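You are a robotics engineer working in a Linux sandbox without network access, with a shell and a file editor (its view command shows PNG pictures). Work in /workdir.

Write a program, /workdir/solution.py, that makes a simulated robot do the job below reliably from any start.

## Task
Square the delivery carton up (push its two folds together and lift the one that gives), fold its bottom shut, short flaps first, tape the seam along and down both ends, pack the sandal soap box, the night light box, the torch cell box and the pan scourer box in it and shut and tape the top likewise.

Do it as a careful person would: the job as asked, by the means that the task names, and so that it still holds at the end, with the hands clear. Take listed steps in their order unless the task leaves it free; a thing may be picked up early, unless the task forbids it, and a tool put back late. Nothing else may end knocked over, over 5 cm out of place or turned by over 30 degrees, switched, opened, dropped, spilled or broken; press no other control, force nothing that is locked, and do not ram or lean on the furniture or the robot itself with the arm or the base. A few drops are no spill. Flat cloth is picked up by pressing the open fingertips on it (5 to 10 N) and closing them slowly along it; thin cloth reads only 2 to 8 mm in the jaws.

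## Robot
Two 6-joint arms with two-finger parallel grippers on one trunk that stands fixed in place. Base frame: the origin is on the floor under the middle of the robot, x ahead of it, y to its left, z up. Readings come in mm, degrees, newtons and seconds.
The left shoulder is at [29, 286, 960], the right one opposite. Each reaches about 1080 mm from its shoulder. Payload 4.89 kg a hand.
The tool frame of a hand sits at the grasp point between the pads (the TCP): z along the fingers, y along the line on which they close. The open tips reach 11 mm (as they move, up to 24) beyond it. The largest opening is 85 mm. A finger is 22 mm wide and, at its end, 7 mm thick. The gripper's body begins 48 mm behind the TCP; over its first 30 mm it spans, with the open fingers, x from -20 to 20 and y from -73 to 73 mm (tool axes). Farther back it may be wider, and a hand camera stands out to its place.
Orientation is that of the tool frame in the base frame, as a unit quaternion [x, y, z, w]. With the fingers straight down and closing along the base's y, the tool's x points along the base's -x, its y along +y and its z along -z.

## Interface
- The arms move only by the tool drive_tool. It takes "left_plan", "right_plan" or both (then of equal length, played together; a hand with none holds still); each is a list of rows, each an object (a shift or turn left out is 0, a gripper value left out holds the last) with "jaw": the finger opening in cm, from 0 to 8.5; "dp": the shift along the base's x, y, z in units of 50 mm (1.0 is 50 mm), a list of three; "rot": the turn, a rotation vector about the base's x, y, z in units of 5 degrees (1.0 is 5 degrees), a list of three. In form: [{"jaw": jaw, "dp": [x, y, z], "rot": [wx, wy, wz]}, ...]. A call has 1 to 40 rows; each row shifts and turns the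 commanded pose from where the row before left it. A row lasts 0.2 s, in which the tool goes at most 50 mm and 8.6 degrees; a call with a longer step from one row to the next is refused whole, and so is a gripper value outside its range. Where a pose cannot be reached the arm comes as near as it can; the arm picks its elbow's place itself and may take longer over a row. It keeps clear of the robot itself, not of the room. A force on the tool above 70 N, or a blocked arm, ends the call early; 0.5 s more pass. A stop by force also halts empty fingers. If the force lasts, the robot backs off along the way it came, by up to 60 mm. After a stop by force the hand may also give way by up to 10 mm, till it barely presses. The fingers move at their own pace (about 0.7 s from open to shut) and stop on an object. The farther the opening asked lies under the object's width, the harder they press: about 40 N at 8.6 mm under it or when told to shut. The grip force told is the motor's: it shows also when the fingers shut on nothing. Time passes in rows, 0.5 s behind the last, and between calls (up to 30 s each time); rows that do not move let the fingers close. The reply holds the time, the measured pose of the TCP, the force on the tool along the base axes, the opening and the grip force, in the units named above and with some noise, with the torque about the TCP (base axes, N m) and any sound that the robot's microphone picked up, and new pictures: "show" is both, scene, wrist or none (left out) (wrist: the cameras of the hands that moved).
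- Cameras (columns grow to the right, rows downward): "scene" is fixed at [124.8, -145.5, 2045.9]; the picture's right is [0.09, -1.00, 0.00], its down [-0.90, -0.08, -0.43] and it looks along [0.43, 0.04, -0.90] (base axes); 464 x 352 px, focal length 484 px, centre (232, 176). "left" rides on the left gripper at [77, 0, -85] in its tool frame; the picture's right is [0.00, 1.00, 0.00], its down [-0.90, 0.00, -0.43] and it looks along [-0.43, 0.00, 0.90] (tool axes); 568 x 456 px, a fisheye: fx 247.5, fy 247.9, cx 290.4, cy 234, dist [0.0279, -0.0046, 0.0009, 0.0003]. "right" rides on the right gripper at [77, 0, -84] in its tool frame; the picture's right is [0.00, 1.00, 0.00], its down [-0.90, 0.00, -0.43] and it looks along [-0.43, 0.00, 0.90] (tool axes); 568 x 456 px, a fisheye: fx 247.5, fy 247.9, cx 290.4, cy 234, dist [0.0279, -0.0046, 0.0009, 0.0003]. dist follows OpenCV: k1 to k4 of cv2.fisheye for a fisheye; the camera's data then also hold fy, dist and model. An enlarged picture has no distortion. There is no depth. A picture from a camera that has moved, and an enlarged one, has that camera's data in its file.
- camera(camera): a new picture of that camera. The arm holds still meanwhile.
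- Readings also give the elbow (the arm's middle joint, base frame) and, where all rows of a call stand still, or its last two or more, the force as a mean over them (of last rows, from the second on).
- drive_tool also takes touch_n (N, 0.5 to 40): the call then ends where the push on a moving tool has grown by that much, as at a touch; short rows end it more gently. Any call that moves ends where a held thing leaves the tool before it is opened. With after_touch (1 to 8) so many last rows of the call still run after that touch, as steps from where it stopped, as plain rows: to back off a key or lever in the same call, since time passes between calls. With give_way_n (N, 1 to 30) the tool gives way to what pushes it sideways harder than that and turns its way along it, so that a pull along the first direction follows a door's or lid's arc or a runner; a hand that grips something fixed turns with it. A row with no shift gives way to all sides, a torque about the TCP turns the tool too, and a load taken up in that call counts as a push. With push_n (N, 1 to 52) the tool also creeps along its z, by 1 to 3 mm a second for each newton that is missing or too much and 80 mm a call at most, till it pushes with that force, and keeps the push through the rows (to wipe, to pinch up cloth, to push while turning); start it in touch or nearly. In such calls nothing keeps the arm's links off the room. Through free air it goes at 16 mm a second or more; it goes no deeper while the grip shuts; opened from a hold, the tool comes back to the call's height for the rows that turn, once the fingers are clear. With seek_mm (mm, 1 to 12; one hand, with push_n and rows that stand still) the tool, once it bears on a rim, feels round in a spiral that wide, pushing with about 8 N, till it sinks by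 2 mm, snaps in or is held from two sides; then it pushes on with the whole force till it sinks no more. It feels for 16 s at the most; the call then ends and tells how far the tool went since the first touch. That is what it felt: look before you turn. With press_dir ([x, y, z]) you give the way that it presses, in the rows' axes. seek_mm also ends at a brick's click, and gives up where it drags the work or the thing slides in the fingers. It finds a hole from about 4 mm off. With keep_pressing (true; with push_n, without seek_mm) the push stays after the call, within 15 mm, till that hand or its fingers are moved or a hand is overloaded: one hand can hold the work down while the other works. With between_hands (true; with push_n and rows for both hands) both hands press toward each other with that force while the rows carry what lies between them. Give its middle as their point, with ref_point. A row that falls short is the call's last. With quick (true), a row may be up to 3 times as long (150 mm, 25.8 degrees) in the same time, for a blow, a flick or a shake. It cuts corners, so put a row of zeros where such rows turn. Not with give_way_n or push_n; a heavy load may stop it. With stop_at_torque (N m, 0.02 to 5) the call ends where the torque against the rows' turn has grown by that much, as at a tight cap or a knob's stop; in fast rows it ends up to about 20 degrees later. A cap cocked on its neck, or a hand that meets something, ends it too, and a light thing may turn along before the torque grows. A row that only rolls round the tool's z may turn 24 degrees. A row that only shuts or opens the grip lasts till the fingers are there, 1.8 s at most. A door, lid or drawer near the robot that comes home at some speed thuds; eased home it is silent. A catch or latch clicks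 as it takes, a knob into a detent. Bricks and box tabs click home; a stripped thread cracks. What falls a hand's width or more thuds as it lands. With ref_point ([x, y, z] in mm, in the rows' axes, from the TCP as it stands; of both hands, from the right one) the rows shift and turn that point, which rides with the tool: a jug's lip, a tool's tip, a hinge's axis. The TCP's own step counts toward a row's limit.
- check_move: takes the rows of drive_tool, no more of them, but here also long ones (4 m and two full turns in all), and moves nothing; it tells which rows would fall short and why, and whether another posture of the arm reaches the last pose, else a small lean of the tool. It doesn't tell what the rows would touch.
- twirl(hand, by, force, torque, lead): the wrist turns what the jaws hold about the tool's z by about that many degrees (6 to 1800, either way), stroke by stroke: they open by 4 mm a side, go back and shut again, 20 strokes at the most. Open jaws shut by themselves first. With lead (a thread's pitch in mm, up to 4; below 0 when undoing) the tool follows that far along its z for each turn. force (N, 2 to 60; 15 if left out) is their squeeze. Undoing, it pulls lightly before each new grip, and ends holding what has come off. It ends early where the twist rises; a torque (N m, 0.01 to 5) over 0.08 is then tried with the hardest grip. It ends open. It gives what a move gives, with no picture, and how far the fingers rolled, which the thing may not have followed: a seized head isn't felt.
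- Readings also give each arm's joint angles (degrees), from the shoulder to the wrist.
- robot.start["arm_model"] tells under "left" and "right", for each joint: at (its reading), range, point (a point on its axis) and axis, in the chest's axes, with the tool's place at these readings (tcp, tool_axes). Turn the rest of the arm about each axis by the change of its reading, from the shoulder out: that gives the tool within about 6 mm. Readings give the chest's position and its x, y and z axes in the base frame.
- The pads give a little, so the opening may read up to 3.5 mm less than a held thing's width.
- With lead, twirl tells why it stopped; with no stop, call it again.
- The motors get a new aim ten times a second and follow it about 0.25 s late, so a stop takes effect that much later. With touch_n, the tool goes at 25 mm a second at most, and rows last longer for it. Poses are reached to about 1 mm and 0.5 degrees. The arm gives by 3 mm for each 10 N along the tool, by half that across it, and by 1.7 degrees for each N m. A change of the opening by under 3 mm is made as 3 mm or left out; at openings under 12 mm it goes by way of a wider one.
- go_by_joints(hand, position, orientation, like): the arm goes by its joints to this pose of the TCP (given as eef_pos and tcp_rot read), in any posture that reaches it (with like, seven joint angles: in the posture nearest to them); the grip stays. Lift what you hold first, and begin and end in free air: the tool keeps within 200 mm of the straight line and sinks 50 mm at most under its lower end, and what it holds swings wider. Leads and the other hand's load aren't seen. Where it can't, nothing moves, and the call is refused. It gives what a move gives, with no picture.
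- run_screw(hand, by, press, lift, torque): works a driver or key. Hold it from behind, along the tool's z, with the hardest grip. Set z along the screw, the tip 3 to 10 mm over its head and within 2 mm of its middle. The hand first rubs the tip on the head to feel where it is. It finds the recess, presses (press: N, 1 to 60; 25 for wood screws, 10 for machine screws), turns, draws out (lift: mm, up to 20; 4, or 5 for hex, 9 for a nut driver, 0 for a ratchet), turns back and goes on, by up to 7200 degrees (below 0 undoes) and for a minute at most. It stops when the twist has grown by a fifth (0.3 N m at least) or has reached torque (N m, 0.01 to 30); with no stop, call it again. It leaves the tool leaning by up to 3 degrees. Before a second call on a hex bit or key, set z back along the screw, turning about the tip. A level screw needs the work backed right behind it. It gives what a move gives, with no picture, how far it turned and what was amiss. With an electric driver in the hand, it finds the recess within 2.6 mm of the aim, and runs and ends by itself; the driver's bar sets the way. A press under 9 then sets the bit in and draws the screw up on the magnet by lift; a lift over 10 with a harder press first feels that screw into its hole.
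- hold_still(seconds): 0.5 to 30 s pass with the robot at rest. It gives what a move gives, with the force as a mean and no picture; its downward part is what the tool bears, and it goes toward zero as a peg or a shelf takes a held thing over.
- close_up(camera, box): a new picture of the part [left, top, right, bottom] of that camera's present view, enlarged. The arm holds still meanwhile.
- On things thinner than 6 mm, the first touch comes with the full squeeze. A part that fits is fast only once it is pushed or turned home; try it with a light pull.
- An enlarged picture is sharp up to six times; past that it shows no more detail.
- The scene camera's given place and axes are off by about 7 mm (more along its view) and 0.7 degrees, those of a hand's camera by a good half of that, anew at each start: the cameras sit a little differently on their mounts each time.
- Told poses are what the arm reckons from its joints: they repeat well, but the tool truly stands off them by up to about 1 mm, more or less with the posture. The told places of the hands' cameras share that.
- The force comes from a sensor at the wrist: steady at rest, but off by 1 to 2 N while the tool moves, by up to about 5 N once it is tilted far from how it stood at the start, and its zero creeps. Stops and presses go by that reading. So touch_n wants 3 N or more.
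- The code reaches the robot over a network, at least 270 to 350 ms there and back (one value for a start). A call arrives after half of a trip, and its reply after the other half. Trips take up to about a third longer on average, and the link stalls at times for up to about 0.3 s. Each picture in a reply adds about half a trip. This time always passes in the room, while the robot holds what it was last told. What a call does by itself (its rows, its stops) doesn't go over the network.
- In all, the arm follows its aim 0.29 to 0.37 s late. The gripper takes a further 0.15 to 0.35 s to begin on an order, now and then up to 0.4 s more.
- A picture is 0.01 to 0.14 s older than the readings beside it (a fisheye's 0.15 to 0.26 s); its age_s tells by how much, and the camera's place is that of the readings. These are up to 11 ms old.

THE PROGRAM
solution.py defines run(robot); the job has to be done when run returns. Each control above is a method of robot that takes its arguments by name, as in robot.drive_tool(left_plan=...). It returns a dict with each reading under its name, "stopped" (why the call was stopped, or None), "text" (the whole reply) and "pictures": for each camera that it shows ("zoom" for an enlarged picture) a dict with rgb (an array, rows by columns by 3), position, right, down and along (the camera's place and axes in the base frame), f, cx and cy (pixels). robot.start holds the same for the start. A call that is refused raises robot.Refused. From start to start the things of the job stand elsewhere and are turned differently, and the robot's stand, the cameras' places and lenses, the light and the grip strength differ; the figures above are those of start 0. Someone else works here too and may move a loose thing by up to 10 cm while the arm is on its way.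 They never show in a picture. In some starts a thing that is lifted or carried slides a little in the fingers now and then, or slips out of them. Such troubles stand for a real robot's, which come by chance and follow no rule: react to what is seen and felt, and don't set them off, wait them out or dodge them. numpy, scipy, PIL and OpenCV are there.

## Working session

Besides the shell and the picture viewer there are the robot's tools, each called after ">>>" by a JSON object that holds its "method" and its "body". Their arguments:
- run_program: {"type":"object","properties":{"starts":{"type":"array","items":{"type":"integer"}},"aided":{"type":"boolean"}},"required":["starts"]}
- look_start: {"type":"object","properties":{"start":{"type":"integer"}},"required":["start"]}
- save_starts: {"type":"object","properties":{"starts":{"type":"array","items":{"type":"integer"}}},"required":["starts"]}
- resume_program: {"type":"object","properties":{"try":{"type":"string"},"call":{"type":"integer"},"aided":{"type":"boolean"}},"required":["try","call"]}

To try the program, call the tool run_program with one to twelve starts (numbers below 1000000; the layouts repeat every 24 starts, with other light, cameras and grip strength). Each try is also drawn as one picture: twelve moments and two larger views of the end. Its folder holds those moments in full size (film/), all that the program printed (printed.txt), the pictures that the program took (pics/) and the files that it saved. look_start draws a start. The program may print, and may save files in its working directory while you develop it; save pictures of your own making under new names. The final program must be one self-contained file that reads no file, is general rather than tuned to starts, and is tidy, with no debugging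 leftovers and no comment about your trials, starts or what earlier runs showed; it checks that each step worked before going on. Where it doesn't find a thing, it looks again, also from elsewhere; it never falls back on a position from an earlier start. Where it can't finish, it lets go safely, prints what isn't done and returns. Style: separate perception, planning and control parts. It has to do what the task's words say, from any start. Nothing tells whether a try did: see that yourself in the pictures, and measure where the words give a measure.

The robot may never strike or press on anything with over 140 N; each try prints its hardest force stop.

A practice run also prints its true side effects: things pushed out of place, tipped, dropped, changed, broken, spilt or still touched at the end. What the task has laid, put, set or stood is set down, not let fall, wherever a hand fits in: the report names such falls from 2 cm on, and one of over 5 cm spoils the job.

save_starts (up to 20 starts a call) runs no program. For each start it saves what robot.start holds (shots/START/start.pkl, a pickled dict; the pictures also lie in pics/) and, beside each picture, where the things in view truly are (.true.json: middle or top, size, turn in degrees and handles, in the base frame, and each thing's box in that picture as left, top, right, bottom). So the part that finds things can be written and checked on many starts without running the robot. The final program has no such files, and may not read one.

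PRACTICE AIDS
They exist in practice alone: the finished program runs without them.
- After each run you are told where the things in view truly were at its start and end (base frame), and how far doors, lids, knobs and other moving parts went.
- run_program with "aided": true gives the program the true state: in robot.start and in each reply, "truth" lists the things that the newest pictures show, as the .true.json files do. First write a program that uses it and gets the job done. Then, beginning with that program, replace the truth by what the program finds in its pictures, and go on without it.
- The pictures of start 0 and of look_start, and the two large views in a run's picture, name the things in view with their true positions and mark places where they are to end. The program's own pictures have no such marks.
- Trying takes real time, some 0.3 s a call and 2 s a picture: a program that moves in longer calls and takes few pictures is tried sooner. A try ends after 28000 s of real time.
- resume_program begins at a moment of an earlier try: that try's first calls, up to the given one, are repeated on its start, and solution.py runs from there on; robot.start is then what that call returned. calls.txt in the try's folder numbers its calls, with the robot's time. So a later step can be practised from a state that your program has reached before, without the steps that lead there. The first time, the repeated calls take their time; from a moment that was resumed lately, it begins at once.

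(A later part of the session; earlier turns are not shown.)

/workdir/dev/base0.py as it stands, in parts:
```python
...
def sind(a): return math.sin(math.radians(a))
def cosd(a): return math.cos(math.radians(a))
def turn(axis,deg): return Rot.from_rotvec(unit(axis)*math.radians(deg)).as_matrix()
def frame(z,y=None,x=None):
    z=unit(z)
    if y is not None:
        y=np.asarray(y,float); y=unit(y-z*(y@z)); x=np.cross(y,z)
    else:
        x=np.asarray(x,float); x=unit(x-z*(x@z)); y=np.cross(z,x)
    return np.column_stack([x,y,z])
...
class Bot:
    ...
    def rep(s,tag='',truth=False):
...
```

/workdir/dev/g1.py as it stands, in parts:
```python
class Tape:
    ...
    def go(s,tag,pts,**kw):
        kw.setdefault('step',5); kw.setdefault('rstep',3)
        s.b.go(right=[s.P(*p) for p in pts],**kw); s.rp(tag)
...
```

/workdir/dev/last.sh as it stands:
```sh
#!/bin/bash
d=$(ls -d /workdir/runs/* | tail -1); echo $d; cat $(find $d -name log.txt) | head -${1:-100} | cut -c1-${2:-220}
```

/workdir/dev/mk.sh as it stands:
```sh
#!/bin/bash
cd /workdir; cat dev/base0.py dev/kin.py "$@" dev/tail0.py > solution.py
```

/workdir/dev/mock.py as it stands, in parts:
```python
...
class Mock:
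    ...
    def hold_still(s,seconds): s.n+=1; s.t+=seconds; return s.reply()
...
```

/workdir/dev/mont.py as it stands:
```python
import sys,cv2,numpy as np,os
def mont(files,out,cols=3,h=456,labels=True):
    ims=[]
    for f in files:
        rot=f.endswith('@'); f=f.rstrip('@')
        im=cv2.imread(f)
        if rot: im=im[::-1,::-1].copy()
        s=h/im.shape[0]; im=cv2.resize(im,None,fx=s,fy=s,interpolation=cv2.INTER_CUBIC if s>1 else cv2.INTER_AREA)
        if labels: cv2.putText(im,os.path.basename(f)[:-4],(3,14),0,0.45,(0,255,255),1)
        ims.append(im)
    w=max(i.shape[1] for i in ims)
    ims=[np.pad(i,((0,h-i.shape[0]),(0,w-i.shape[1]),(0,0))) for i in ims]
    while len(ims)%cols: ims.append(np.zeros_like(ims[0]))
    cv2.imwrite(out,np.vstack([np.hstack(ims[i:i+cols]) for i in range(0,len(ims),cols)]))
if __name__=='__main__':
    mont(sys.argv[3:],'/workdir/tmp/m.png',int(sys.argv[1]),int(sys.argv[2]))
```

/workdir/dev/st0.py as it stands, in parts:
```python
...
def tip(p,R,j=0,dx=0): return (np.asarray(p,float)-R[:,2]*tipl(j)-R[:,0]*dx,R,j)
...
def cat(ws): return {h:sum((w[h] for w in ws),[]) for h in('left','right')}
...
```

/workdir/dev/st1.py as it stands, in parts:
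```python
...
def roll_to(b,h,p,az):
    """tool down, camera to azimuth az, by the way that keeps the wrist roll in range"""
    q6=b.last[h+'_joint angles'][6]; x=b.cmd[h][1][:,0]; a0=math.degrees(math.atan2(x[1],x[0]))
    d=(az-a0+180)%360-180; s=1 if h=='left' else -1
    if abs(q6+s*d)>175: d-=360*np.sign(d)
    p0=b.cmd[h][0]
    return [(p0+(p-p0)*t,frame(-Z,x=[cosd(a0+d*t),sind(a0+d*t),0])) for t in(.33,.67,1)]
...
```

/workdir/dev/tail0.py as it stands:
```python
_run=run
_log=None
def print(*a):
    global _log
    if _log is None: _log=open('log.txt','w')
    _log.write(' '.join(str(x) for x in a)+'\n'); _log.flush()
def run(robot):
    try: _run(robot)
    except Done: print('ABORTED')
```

View /workdir/tmp/m.png

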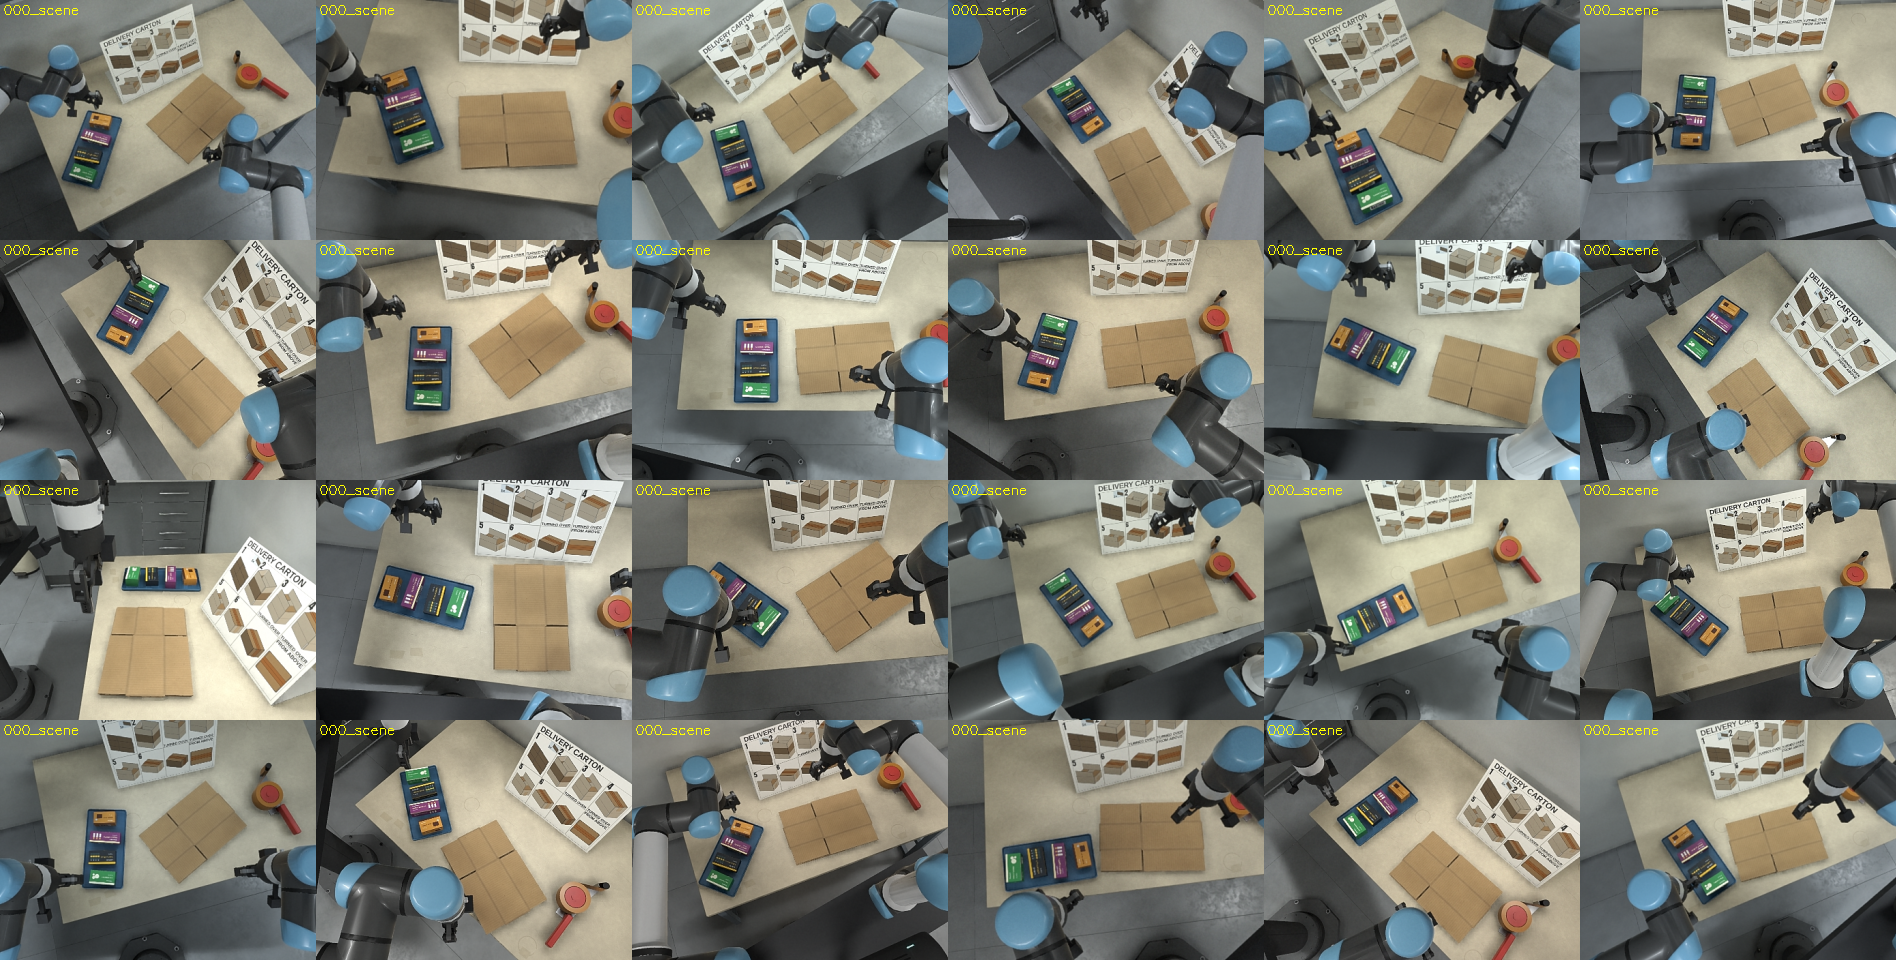

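```bash
cd /workdir && cat > dev/e10.py <<'E'
def run(robot):
    b=Bot(robot); D=lambda az: frame(-Z,x=[cosd(az),sind(az),0])
    b.go(left=[(b.cmd['left'][0]*[1,1,0]+Z*1150,None),([520,150,1150],None)],right=[(b.cmd['right'][0]*[1,1,0]+Z*1150,None),([520,-450,1150],None)],show='both')
    for t in b.last['truth']:
        if t['name'] in('delivery carton','carton leaflet','red tape gun','picking tray'): print(t)
    # trunk probes with left arm
    for x,y in((0,0),(100,-100),(160,-100),(220,-100),(280,-100)):
        p=b.cmd['left'][0]; rows=[{'dp':list((np.array([x,y,1200.])-p)/50)}]+[{'dp':[0,0,-0.4]}]*24
        r=robot.check_move(left_plan=rows); print(x,y,r['text'][:330].replace('\n',' | '))
    c=b.T['delivery carton']; u=np.array([cosd(c['yaw']),sind(c['yaw']),0]); v=np.cross(Z,u); o=np.array(c['centre'])*[1,1,0]+u*75
    b.go(left=[(o+Y*150+Z*1050,D(90))],right=[(o-Y*150+Z*1050,D(270))],show='both')
    b.go(right=[(np.array([450,-250,1100.]),frame([-.7,0,-.7],x=[-.7,0,.7])@np.diag([1,1,1]))],left=[([520,250,1100],None)],show='wrist') if 0 else None
    b.go(left=[(o+Y*150+Z*1000,D(150))],right=[(o-Y*150+Z*1000,D(210))],show='both')
    def at(dz,sh=0*X,a=0):
        Q=turn(Z,a); return {'left':[(o+sh+Q@(-u*120)+Z*(753+18.5+dz),Q@frame(-Z,x=-u if u[1]<-.5 else Y),60)],'right':[(o+sh+Q@(u*120)+Z*(753+18.5+dz),Q@frame(-Z,x=u if u[1]<-.5 else -Y),60)]}
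    b.go(**at(120)); b.go(**at(10)); b.go(**at(-4),step=3,show='scene'); b.rep('press',True)
    sh=u*40 if u[1]<-.5 else -u*30
    b.go(**at(-4,sh),step=5,show='scene'); b.rep('drag',True)
    b.go(**cat([at(-4,sh,a) for a in range(-5,-26,-5)]),step=6,show='scene'); b.rep('turn',True)
    b.go(**at(100,sh,-25),show='scene'); b.rep('up',True)
E
dev/mk.sh dev/st0.py dev/e10.py
```

```text
(no output)
```

>>> {"method": "run_program", "body": {"starts": [7], "aided": true}}

```text
start 7: the program ran to its end; ended at 26 s after 14 calls; force stops 0; side effects: none; picture: runs/021_start7/film.png
truly, at the start (base frame, mm): delivery carton middle [471.0, -167.0, 742.0], turned -70.0 degrees; sandal soap box middle [622.0, 108.0, 760.0], turned 77.0 degrees; delivery carton inside top [429.0, -183.0, 818.0], turned -70.0 degrees; night light box middle [545.0, 122.0, 762.0], turned 72.0 degrees; torch cell box middle [472.0, 151.0, 758.0], turned 76.0 degrees; pan scourer box middle [395.0, 165.0, 763.0], turned 71.0 degrees; delivery carton back top flap middle [606.0, -277.0, 751.0], turned to 0.0 degrees (shut 90.0, open 0.0); picking tray middle [509.0, 137.0, 747.0], turned 74.0 degrees; delivery carton back wall middle [523.0, -308.0, 751.0], turned to 178.0 degrees (shut 90.0, open 0.0); carton leaflet middle [824.0, -210.0, 873.0], turned -98.0 degrees; delivery carton back bottom flap middle [440.0, -339.0, 751.0], turned to 0.0 degrees (shut 90.0, open 0.0); red tape gun middle [486.0, -561.0, 769.0], turned 24.0 degrees; delivery carton front top flap middle [554.0, -136.0, 742.0], turned to 0.0 degrees (shut 90.0, open 0.0); delivery carton left top flap middle [538.0, -105.0, 748.0], turned to 0.0 degrees (shut 90.0, open 0.0); delivery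 carton left wall middle [458.0, -134.0, 748.0], turned to 2.0 degrees (shut 90.0, open 0.0); delivery carton front bottom flap middle [388.0, -198.0, 742.0], turned to 0.0 degrees (shut 90.0, open 0.0)
truly, at the end (base frame, mm): sandal soap box middle [622.0, 108.0, 760.0], turned 77.0 degrees; delivery carton inside top [473.0, -198.0, 818.0], turned -93.0 degrees; night light box middle [545.0, 122.0, 762.0], turned 72.0 degrees; torch cell box middle [472.0, 151.0, 758.0], turned 76.0 degrees; pan scourer box middle [395.0, 165.0, 763.0], turned 71.0 degrees; delivery carton left wall middle [520.0, -165.0, 748.0], turned to 2.0 degrees (shut 90.0, open 0.0); delivery carton back wall middle [510.0, -350.0, 751.0], turned to 178.0 degrees (shut 90.0, open 0.0); delivery carton right bottom flap middle [423.0, -380.0, 744.0], turned to -0.0 degrees (shut 90.0, open 0.0); delivery carton left top flap middle [605.0, -169.0, 748.0], turned to 0.0 degrees (shut 90.0, open 0.0); delivery carton left bottom flap middle [435.0, -160.0, 748.0], turned to 0.0 degrees (shut 90.0, open 0.0); delivery carton back bottom flap middle [421.0, -345.0, 751.0], turned to 0.0 degrees (shut 90.0, open 0.0); delivery carton back top flap middle [599.0, -354.0, 751.0], turned to 0.0 degrees (shut 90.0, open 0.0); delivery carton front top flap middle [607.0, -205.0, 742.0], turned to 0.0 degrees (shut 90.0, open 0.0); delivery carton front bottom flap middle [429.0, -195.0, 742.0], turned to 0.0 degrees (shut 90.0, open 0.0); red tape gun middle [486.0, -561.0, 769.0], turned 24.0 degrees; carton leaflet middle [824.0, -210.0, 873.0], turned -98.0 degrees
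truly, parts that move: delivery carton back top flap turns from 90 (shut) to 0 (open) degrees: 0 at the start, 0 to 0 on the way, 0 at the end; delivery carton back wall turns from 90 (shut) to 0 (open) degrees: 178 at the start, 178 to 178 on the way, 178 at the end; delivery carton back bottom flap turns from 90 (shut) to 0 (open) degrees: 0 at the start, 0 to 0 on the way, 0 at the end; delivery carton front top flap turns from 90 (shut) to 0 (open) degrees: 0 at the start, 0 to 0 on the way, 0 at the end; delivery carton left top flap turns from 90 (shut) to 0 (open) degrees: 0 at the start, 0 to 0 on the way, 0 at the end; delivery carton left wall turns from 90 (shut) to 0 (open) degrees: 2 at the start, 2 to 2 on the way, 2 at the end; delivery carton front bottom flap turns from 90 (shut) to 0 (open) degrees: 0 at the start, 0 to 0 on the way, 0 at the end; delivery carton left bottom flap turns from 90 (shut) to 0 (open) degrees: 0 at the start, 0 to 0 on the way, 0 at the end
```

```bash
cd /workdir && dev/last.sh 90 400; python3 dev/mont.py 3 456 $(ls runs/021*/pics/*.png | grep -v 000_ | head -9)
```

```text
/workdir/runs/021_start7
{'name': 'delivery carton', 'centre': [471.0, -167.0, 742.0], 'size': [220.0, 101.0, 4.0], 'yaw': -70.0, 'tilt': 0, 'foot_top_z': [740.0, 743.0]}
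{'name': 'red tape gun', 'centre': [486.0, -561.0, 769.0], 'size': [307.0, 125.0, 58.0], 'yaw': 24.0, 'tilt': 0, 'foot_top_z': [740.0, 798.0], 'handles': [[408.0, -615.0, 769.0]]}
{'name': 'picking tray', 'centre': [509.0, 137.0, 747.0], 'size': [160.0, 320.0, 14.0], 'yaw': 74.0, 'tilt': 0, 'foot_top_z': [740.0, 754.0]}
0 0 left hand would fall short: row 1, 2, 3, 4, 5, 6, 7, 8, 9, 10, 11, 12, 13, 14, 15, 16, 17, 18, 19, 20, 21, 22, 23, 24, 25 (row 1: the arm would meet the robot's body; short by 43.0 mm and 0.0 degrees; no clear posture reaches the last pose from here)
100 -100 left hand would fall short: row 21, 22, 23, 24, 25 (row 21: the arm would meet the robot's body; short by 13.0 mm and 0.0 degrees; no clear posture reaches the last pose from here)
160 -100 left hand would fall short: row 21, 22, 23, 24, 25 (row 21: the arm would meet the robot's body; short by 13.0 mm and 0.0 degrees; no clear posture reaches the last pose from here)
220 -100 every row is in reach
280 -100 every row is in reach
press t=18.1 | l [456,-124,770] F[-0.7,0.6,3.5] w60 | r [538,-350,770] F[0.3,0.2,5.7] w61
    lw=2 
drag t=20.9 | l [470,-162,770] F[-0.3,1.5,3.5] w60 | r [552,-387,771] F[-0.5,2.7,5.6] w61
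    lw=2 
turn t=24.0 | l [521,-156,770] F[-0.5,-0.6,2.4] w60 | r [502,-395,771] F[2.3,-0.8,3.7] w61
    lw=2 
up t=25.8 | l [521,-155,873] F[-0.4,-0.2,-1.1] w60 | r [500,-394,873] F[0.4,0.2,-1.1] w60
    lw=2 
```

View /workdir/tmp/m.png

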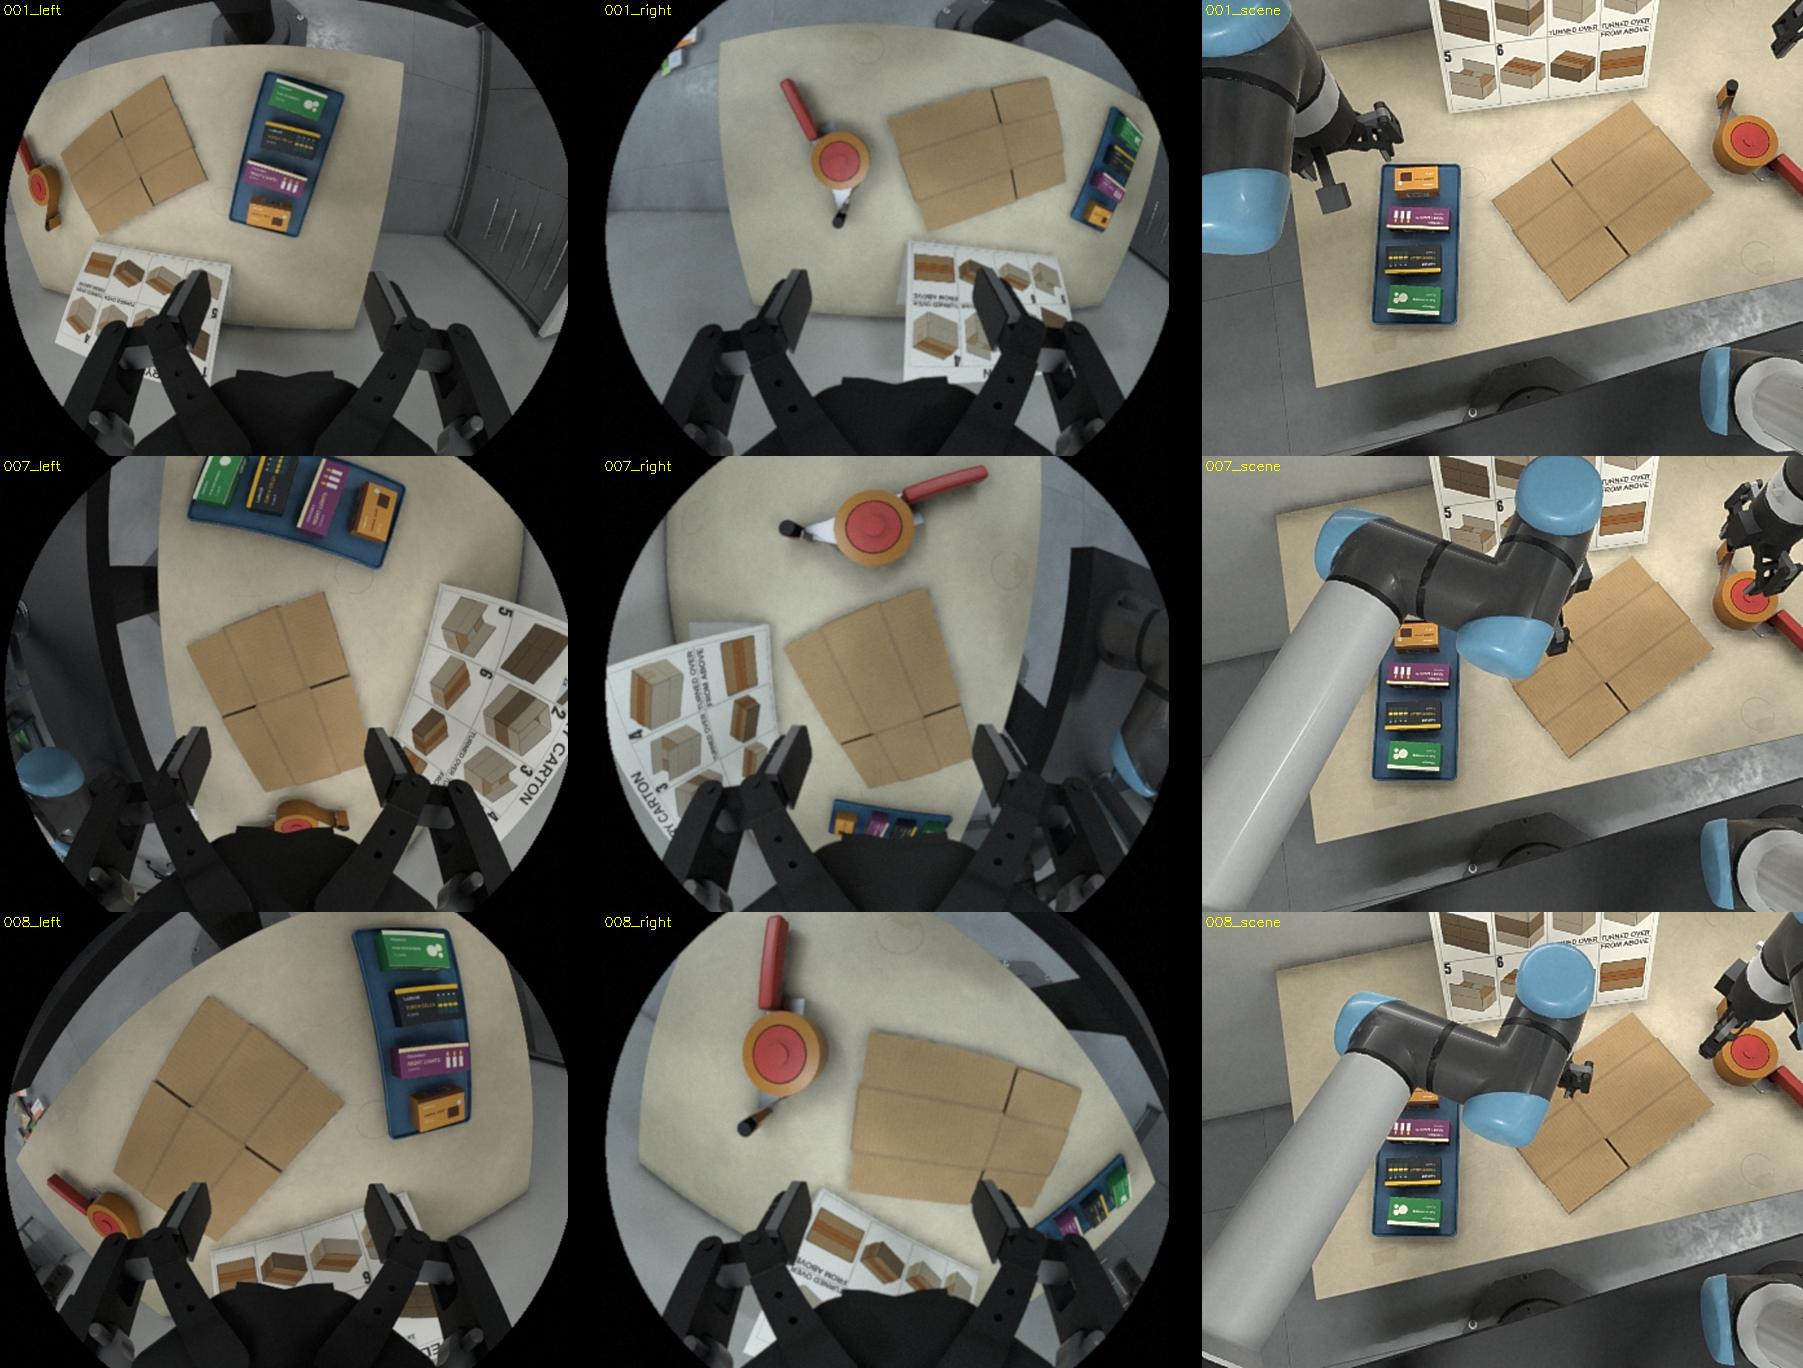

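```bash
cd /workdir
cat > dev/e11.py <<'E'
def run(robot):
    b=Bot(robot); u=-Y; v=X; top=np.array([516.5,-246,917])
    def at(f,dz=0,out=0,r=58):
        o={}
        for h,n,s in(('left',v,-u),('right',-v,u)):
            e=Z*cosd(f)+n*sind(f); k=n*cosd(f)-Z*sind(f)
            R=frame(-Z*cosd(28)-s*sind(28),x=s)
            o[h]=[tip(top-n*76.5+r*e+k*(9*cosd(f)+5*sind(-f))-s*10+Z*dz+n*out,R,0)]
        return o
    a=at(0,80,15)
    b.go(left=roll_to(b,'left',a['left'][0][0]-u*60,90),right=roll_to(b,'right',a['right'][0][0]+u*60,270))
    b.go(**cat([a,at(0,0,12)]),show='scene'); b.rep('ready',True)
    for f in(-10,-20,-35,-50):
        b.go(**cat([at(f+5),at(f)]),step=5,touch_n=20,show='scene'); b.rep(f'{f}',True)
        if b.last['stopped']: break
    robot.hold_still(seconds=3)
    b.go(**cat([at(-20),at(0,0,10),at(0,80,10)]),step=20,show='both'); b.rep('free',True)
E
dev/mk.sh dev/st0.py dev/st1.py dev/e11.py
```

```text
(no output)
```

>>> {"method": "resume_program", "body": {"try": "runs/013_start1", "call": 18, "aided": true}}

```text
start 1: the program ran to its end; ended at 95 s after 8 calls; force stops 0; side effects: none; picture: runs/022_start1/film.png
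truly, at the start (base frame, mm): delivery carton middle [514.0, -161.0, 742.0], turned -90.0 degrees; sandal soap box middle [696.0, 161.0, 760.0], turned 111.0 degrees; delivery carton inside top [469.0, -161.0, 818.0], turned -90.0 degrees; night light box middle [624.0, 129.0, 762.0], turned 106.0 degrees; torch cell box middle [547.0, 112.0, 758.0], turned 110.0 degrees; pan scourer box middle [476.0, 80.0, 763.0], turned 105.0 degrees; picking tray middle [586.0, 121.0, 747.0], turned 108.0 degrees; delivery carton back top flap middle [602.0, -311.0, 751.0], turned to 0.0 degrees (shut 90.0, open 0.0); carton leaflet middle [856.0, -277.0, 873.0], turned -94.0 degrees; delivery carton back wall middle [514.0, -311.0, 751.0], turned to 178.0 degrees (shut 90.0, open 0.0); delivery carton front top flap middle [603.0, -161.0, 742.0], turned to 0.0 degrees (shut 90.0, open 0.0); delivery carton left top flap middle [599.0, -126.0, 748.0], turned to 0.0 degrees (shut 90.0, open 0.0); delivery carton back bottom flap middle [425.0, -311.0, 751.0], turned to 0.0 degrees (shut 90.0, open 0.0); delivery carton left wall middle [514.0, -126.0, 748.0], turned to 2.0 degrees (shut 90.0, open 0.0); red tape gun middle [490.0, -603.0, 769.0], turned 25.0 degrees; delivery carton front bottom flap middle [425.0, -161.0, 742.0], turned to 0.0 degrees (shut 90.0, open 0.0)
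truly, at the end (base frame, mm): delivery carton middle [444.0, -240.0, 866.0], turned -89.0 degrees; sandal soap box middle [697.0, 165.0, 760.0], turned 111.0 degrees; delivery carton inside top [521.0, -239.0, 911.0], turned -89.0 degrees; night light box middle [625.0, 133.0, 762.0], turned 106.0 degrees; torch cell box middle [548.0, 117.0, 758.0], turned 110.0 degrees; pan scourer box middle [476.0, 87.0, 763.0], turned 105.0 degrees; delivery carton front bottom flap middle [428.0, -240.0, 952.0], turned to -25.6 degrees (shut 90.0, open 0.0); delivery carton back bottom flap middle [613.0, -242.0, 952.0], turned to -22.5 degrees (shut 90.0, open 0.0); delivery carton right bottom flap middle [523.0, -353.0, 951.0], turned to -0.0 degrees (shut 90.0, open 0.0); delivery carton left bottom flap middle [520.0, -129.0, 951.0], turned to -0.0 degrees (shut 90.0, open 0.0); delivery carton back wall middle [598.0, -242.0, 866.0], turned to 91.7 degrees (shut 90.0, open 0.0); delivery carton right wall middle [523.0, -353.0, 866.0], turned to 88.3 degrees (shut 90.0, open 0.0); delivery carton left wall middle [520.0, -129.0, 866.0], turned to 88.3 degrees (shut 90.0, open 0.0); delivery carton front top flap middle [445.0, -240.0, 778.0], turned to 0.3 degrees (shut 90.0, open 0.0); delivery carton back top flap middle [598.0, -242.0, 778.0], turned to 0.2 degrees (shut 90.0, open 0.0); delivery carton right top flap middle [523.0, -353.0, 782.0], turned to -0.0 degrees (shut 90.0, open 0.0)
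truly, parts that move: delivery carton back top flap turns from 90 (shut) to 0 (open) degrees: 0 at the start, -0.3 to 0.2 on the way, 0.2 at the end; delivery carton back wall turns from 90 (shut) to 0 (open) degrees: 178 at the start, 90.1 to 178 on the way, 91.7 at the end; delivery carton front top flap turns from 90 (shut) to 0 (open) degrees: 0 at the start, 0 to 0.5 on the way, 0.3 at the end; delivery carton left top flap turns from 90 (shut) to 0 (open) degrees: 0 at the start, 0 to 0 on the way, -0 at the end; delivery carton back bottom flap turns from 90 (shut) to 0 (open) degrees: 0 at the start, -43.7 to 0 on the way, -22.5 at the end; delivery carton left wall turns from 90 (shut) to 0 (open) degrees: 2 at the start, 2 to 89.9 on the way, 88.3 at the end; delivery carton front bottom flap turns from 90 (shut) to 0 (open) degrees: 0 at the start, -49 to 0 on the way, -25.6 at the end; delivery carton right bottom flap turns from 90 (shut) to 0 (open) degrees: -0 at the start, -0 to -0 on the way, -0 at the end
```

```bash
cd /workdir && dev/last.sh 90 200
```

```text
/workdir/runs/022_start1
ready t=79.8 | l [461,-245,996] F[1.4,0.6,-0.2] w0 | r [572,-247,996] F[-0.9,-0.5,0.7] w0
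    C[440.0, -241.0, 866.0] yaw-90.0 tilt90 rw=90 lw=90 
-10 t=81.9 | l [441,-244,997] F[7.2,0.8,-0.9] w0 | r [593,-247,996] F[-5.9,-0.3,0.4] w0
    C[439.0, -241.0, 868.0] yaw-89.0 tilt91 fbf=-11 bbf=-11 rw=89 lw=89 
-20 t=83.5 | l [432,-244,996] F[8.6,0.3,-1.1] w0 | r [602,-248,996] F[-7.6,-0.3,-0.6] w0
    C[439.0, -241.0, 870.0] yaw-89.0 tilt90 fbf=-19 bbf=-21 rw=88 lw=88 
-35 t=85.7 | l [416,-244,992] F[7.4,0.2,1.1] w0 | r [616,-248,991] F[-7.6,0.0,0.8] w0
    C[444.0, -241.0, 866.0] yaw-89.0 tilt90 bbf=-30 fbf=-36 rw=88 lw=88 
-50 t=87.9 | l [404,-244,984] F[8.0,1.6,2.1] w0 | r [630,-248,984] F[-6.8,0.9,2.7] w0
    bbf=-43 fbf=-48 rw=88 lw=88 
free t=94.5 | l [459,-244,1076] F[1.5,0.3,-0.7] w0 | r [574,-248,1076] F[-0.7,-0.6,0.0] w0
    C[444.0, -240.0, 866.0] yaw-89.0 tilt90 fbf=-26 bbf=-22 rw=88 lw=88 
```

```bash
cd /workdir; ls dev runs
```

```text
dev:
base0.py
cam.py
e1.py
e10.py
e11.py
e2.py
e3.py
e4.py
e5.py
e6.py
e6m.py
e7.py
e7m.py
e8.py
e8m.py
e9.py
g1.py
gun0.py
kin.py
last.sh
mk.sh
mock.py
mont.py
s1.py
st0.py
st1.py
st2.py
tail0.py
vk.py

runs:
002_start1
004_start1
005_start1
006_start1
007_start1
008_start1
009_start1
010_start1
011_start1
012_start1
013_start1
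014_start1
015_start1
016_start1
017_start1
018_start1
019_start1
020_start1
021_start7
022_start1
```

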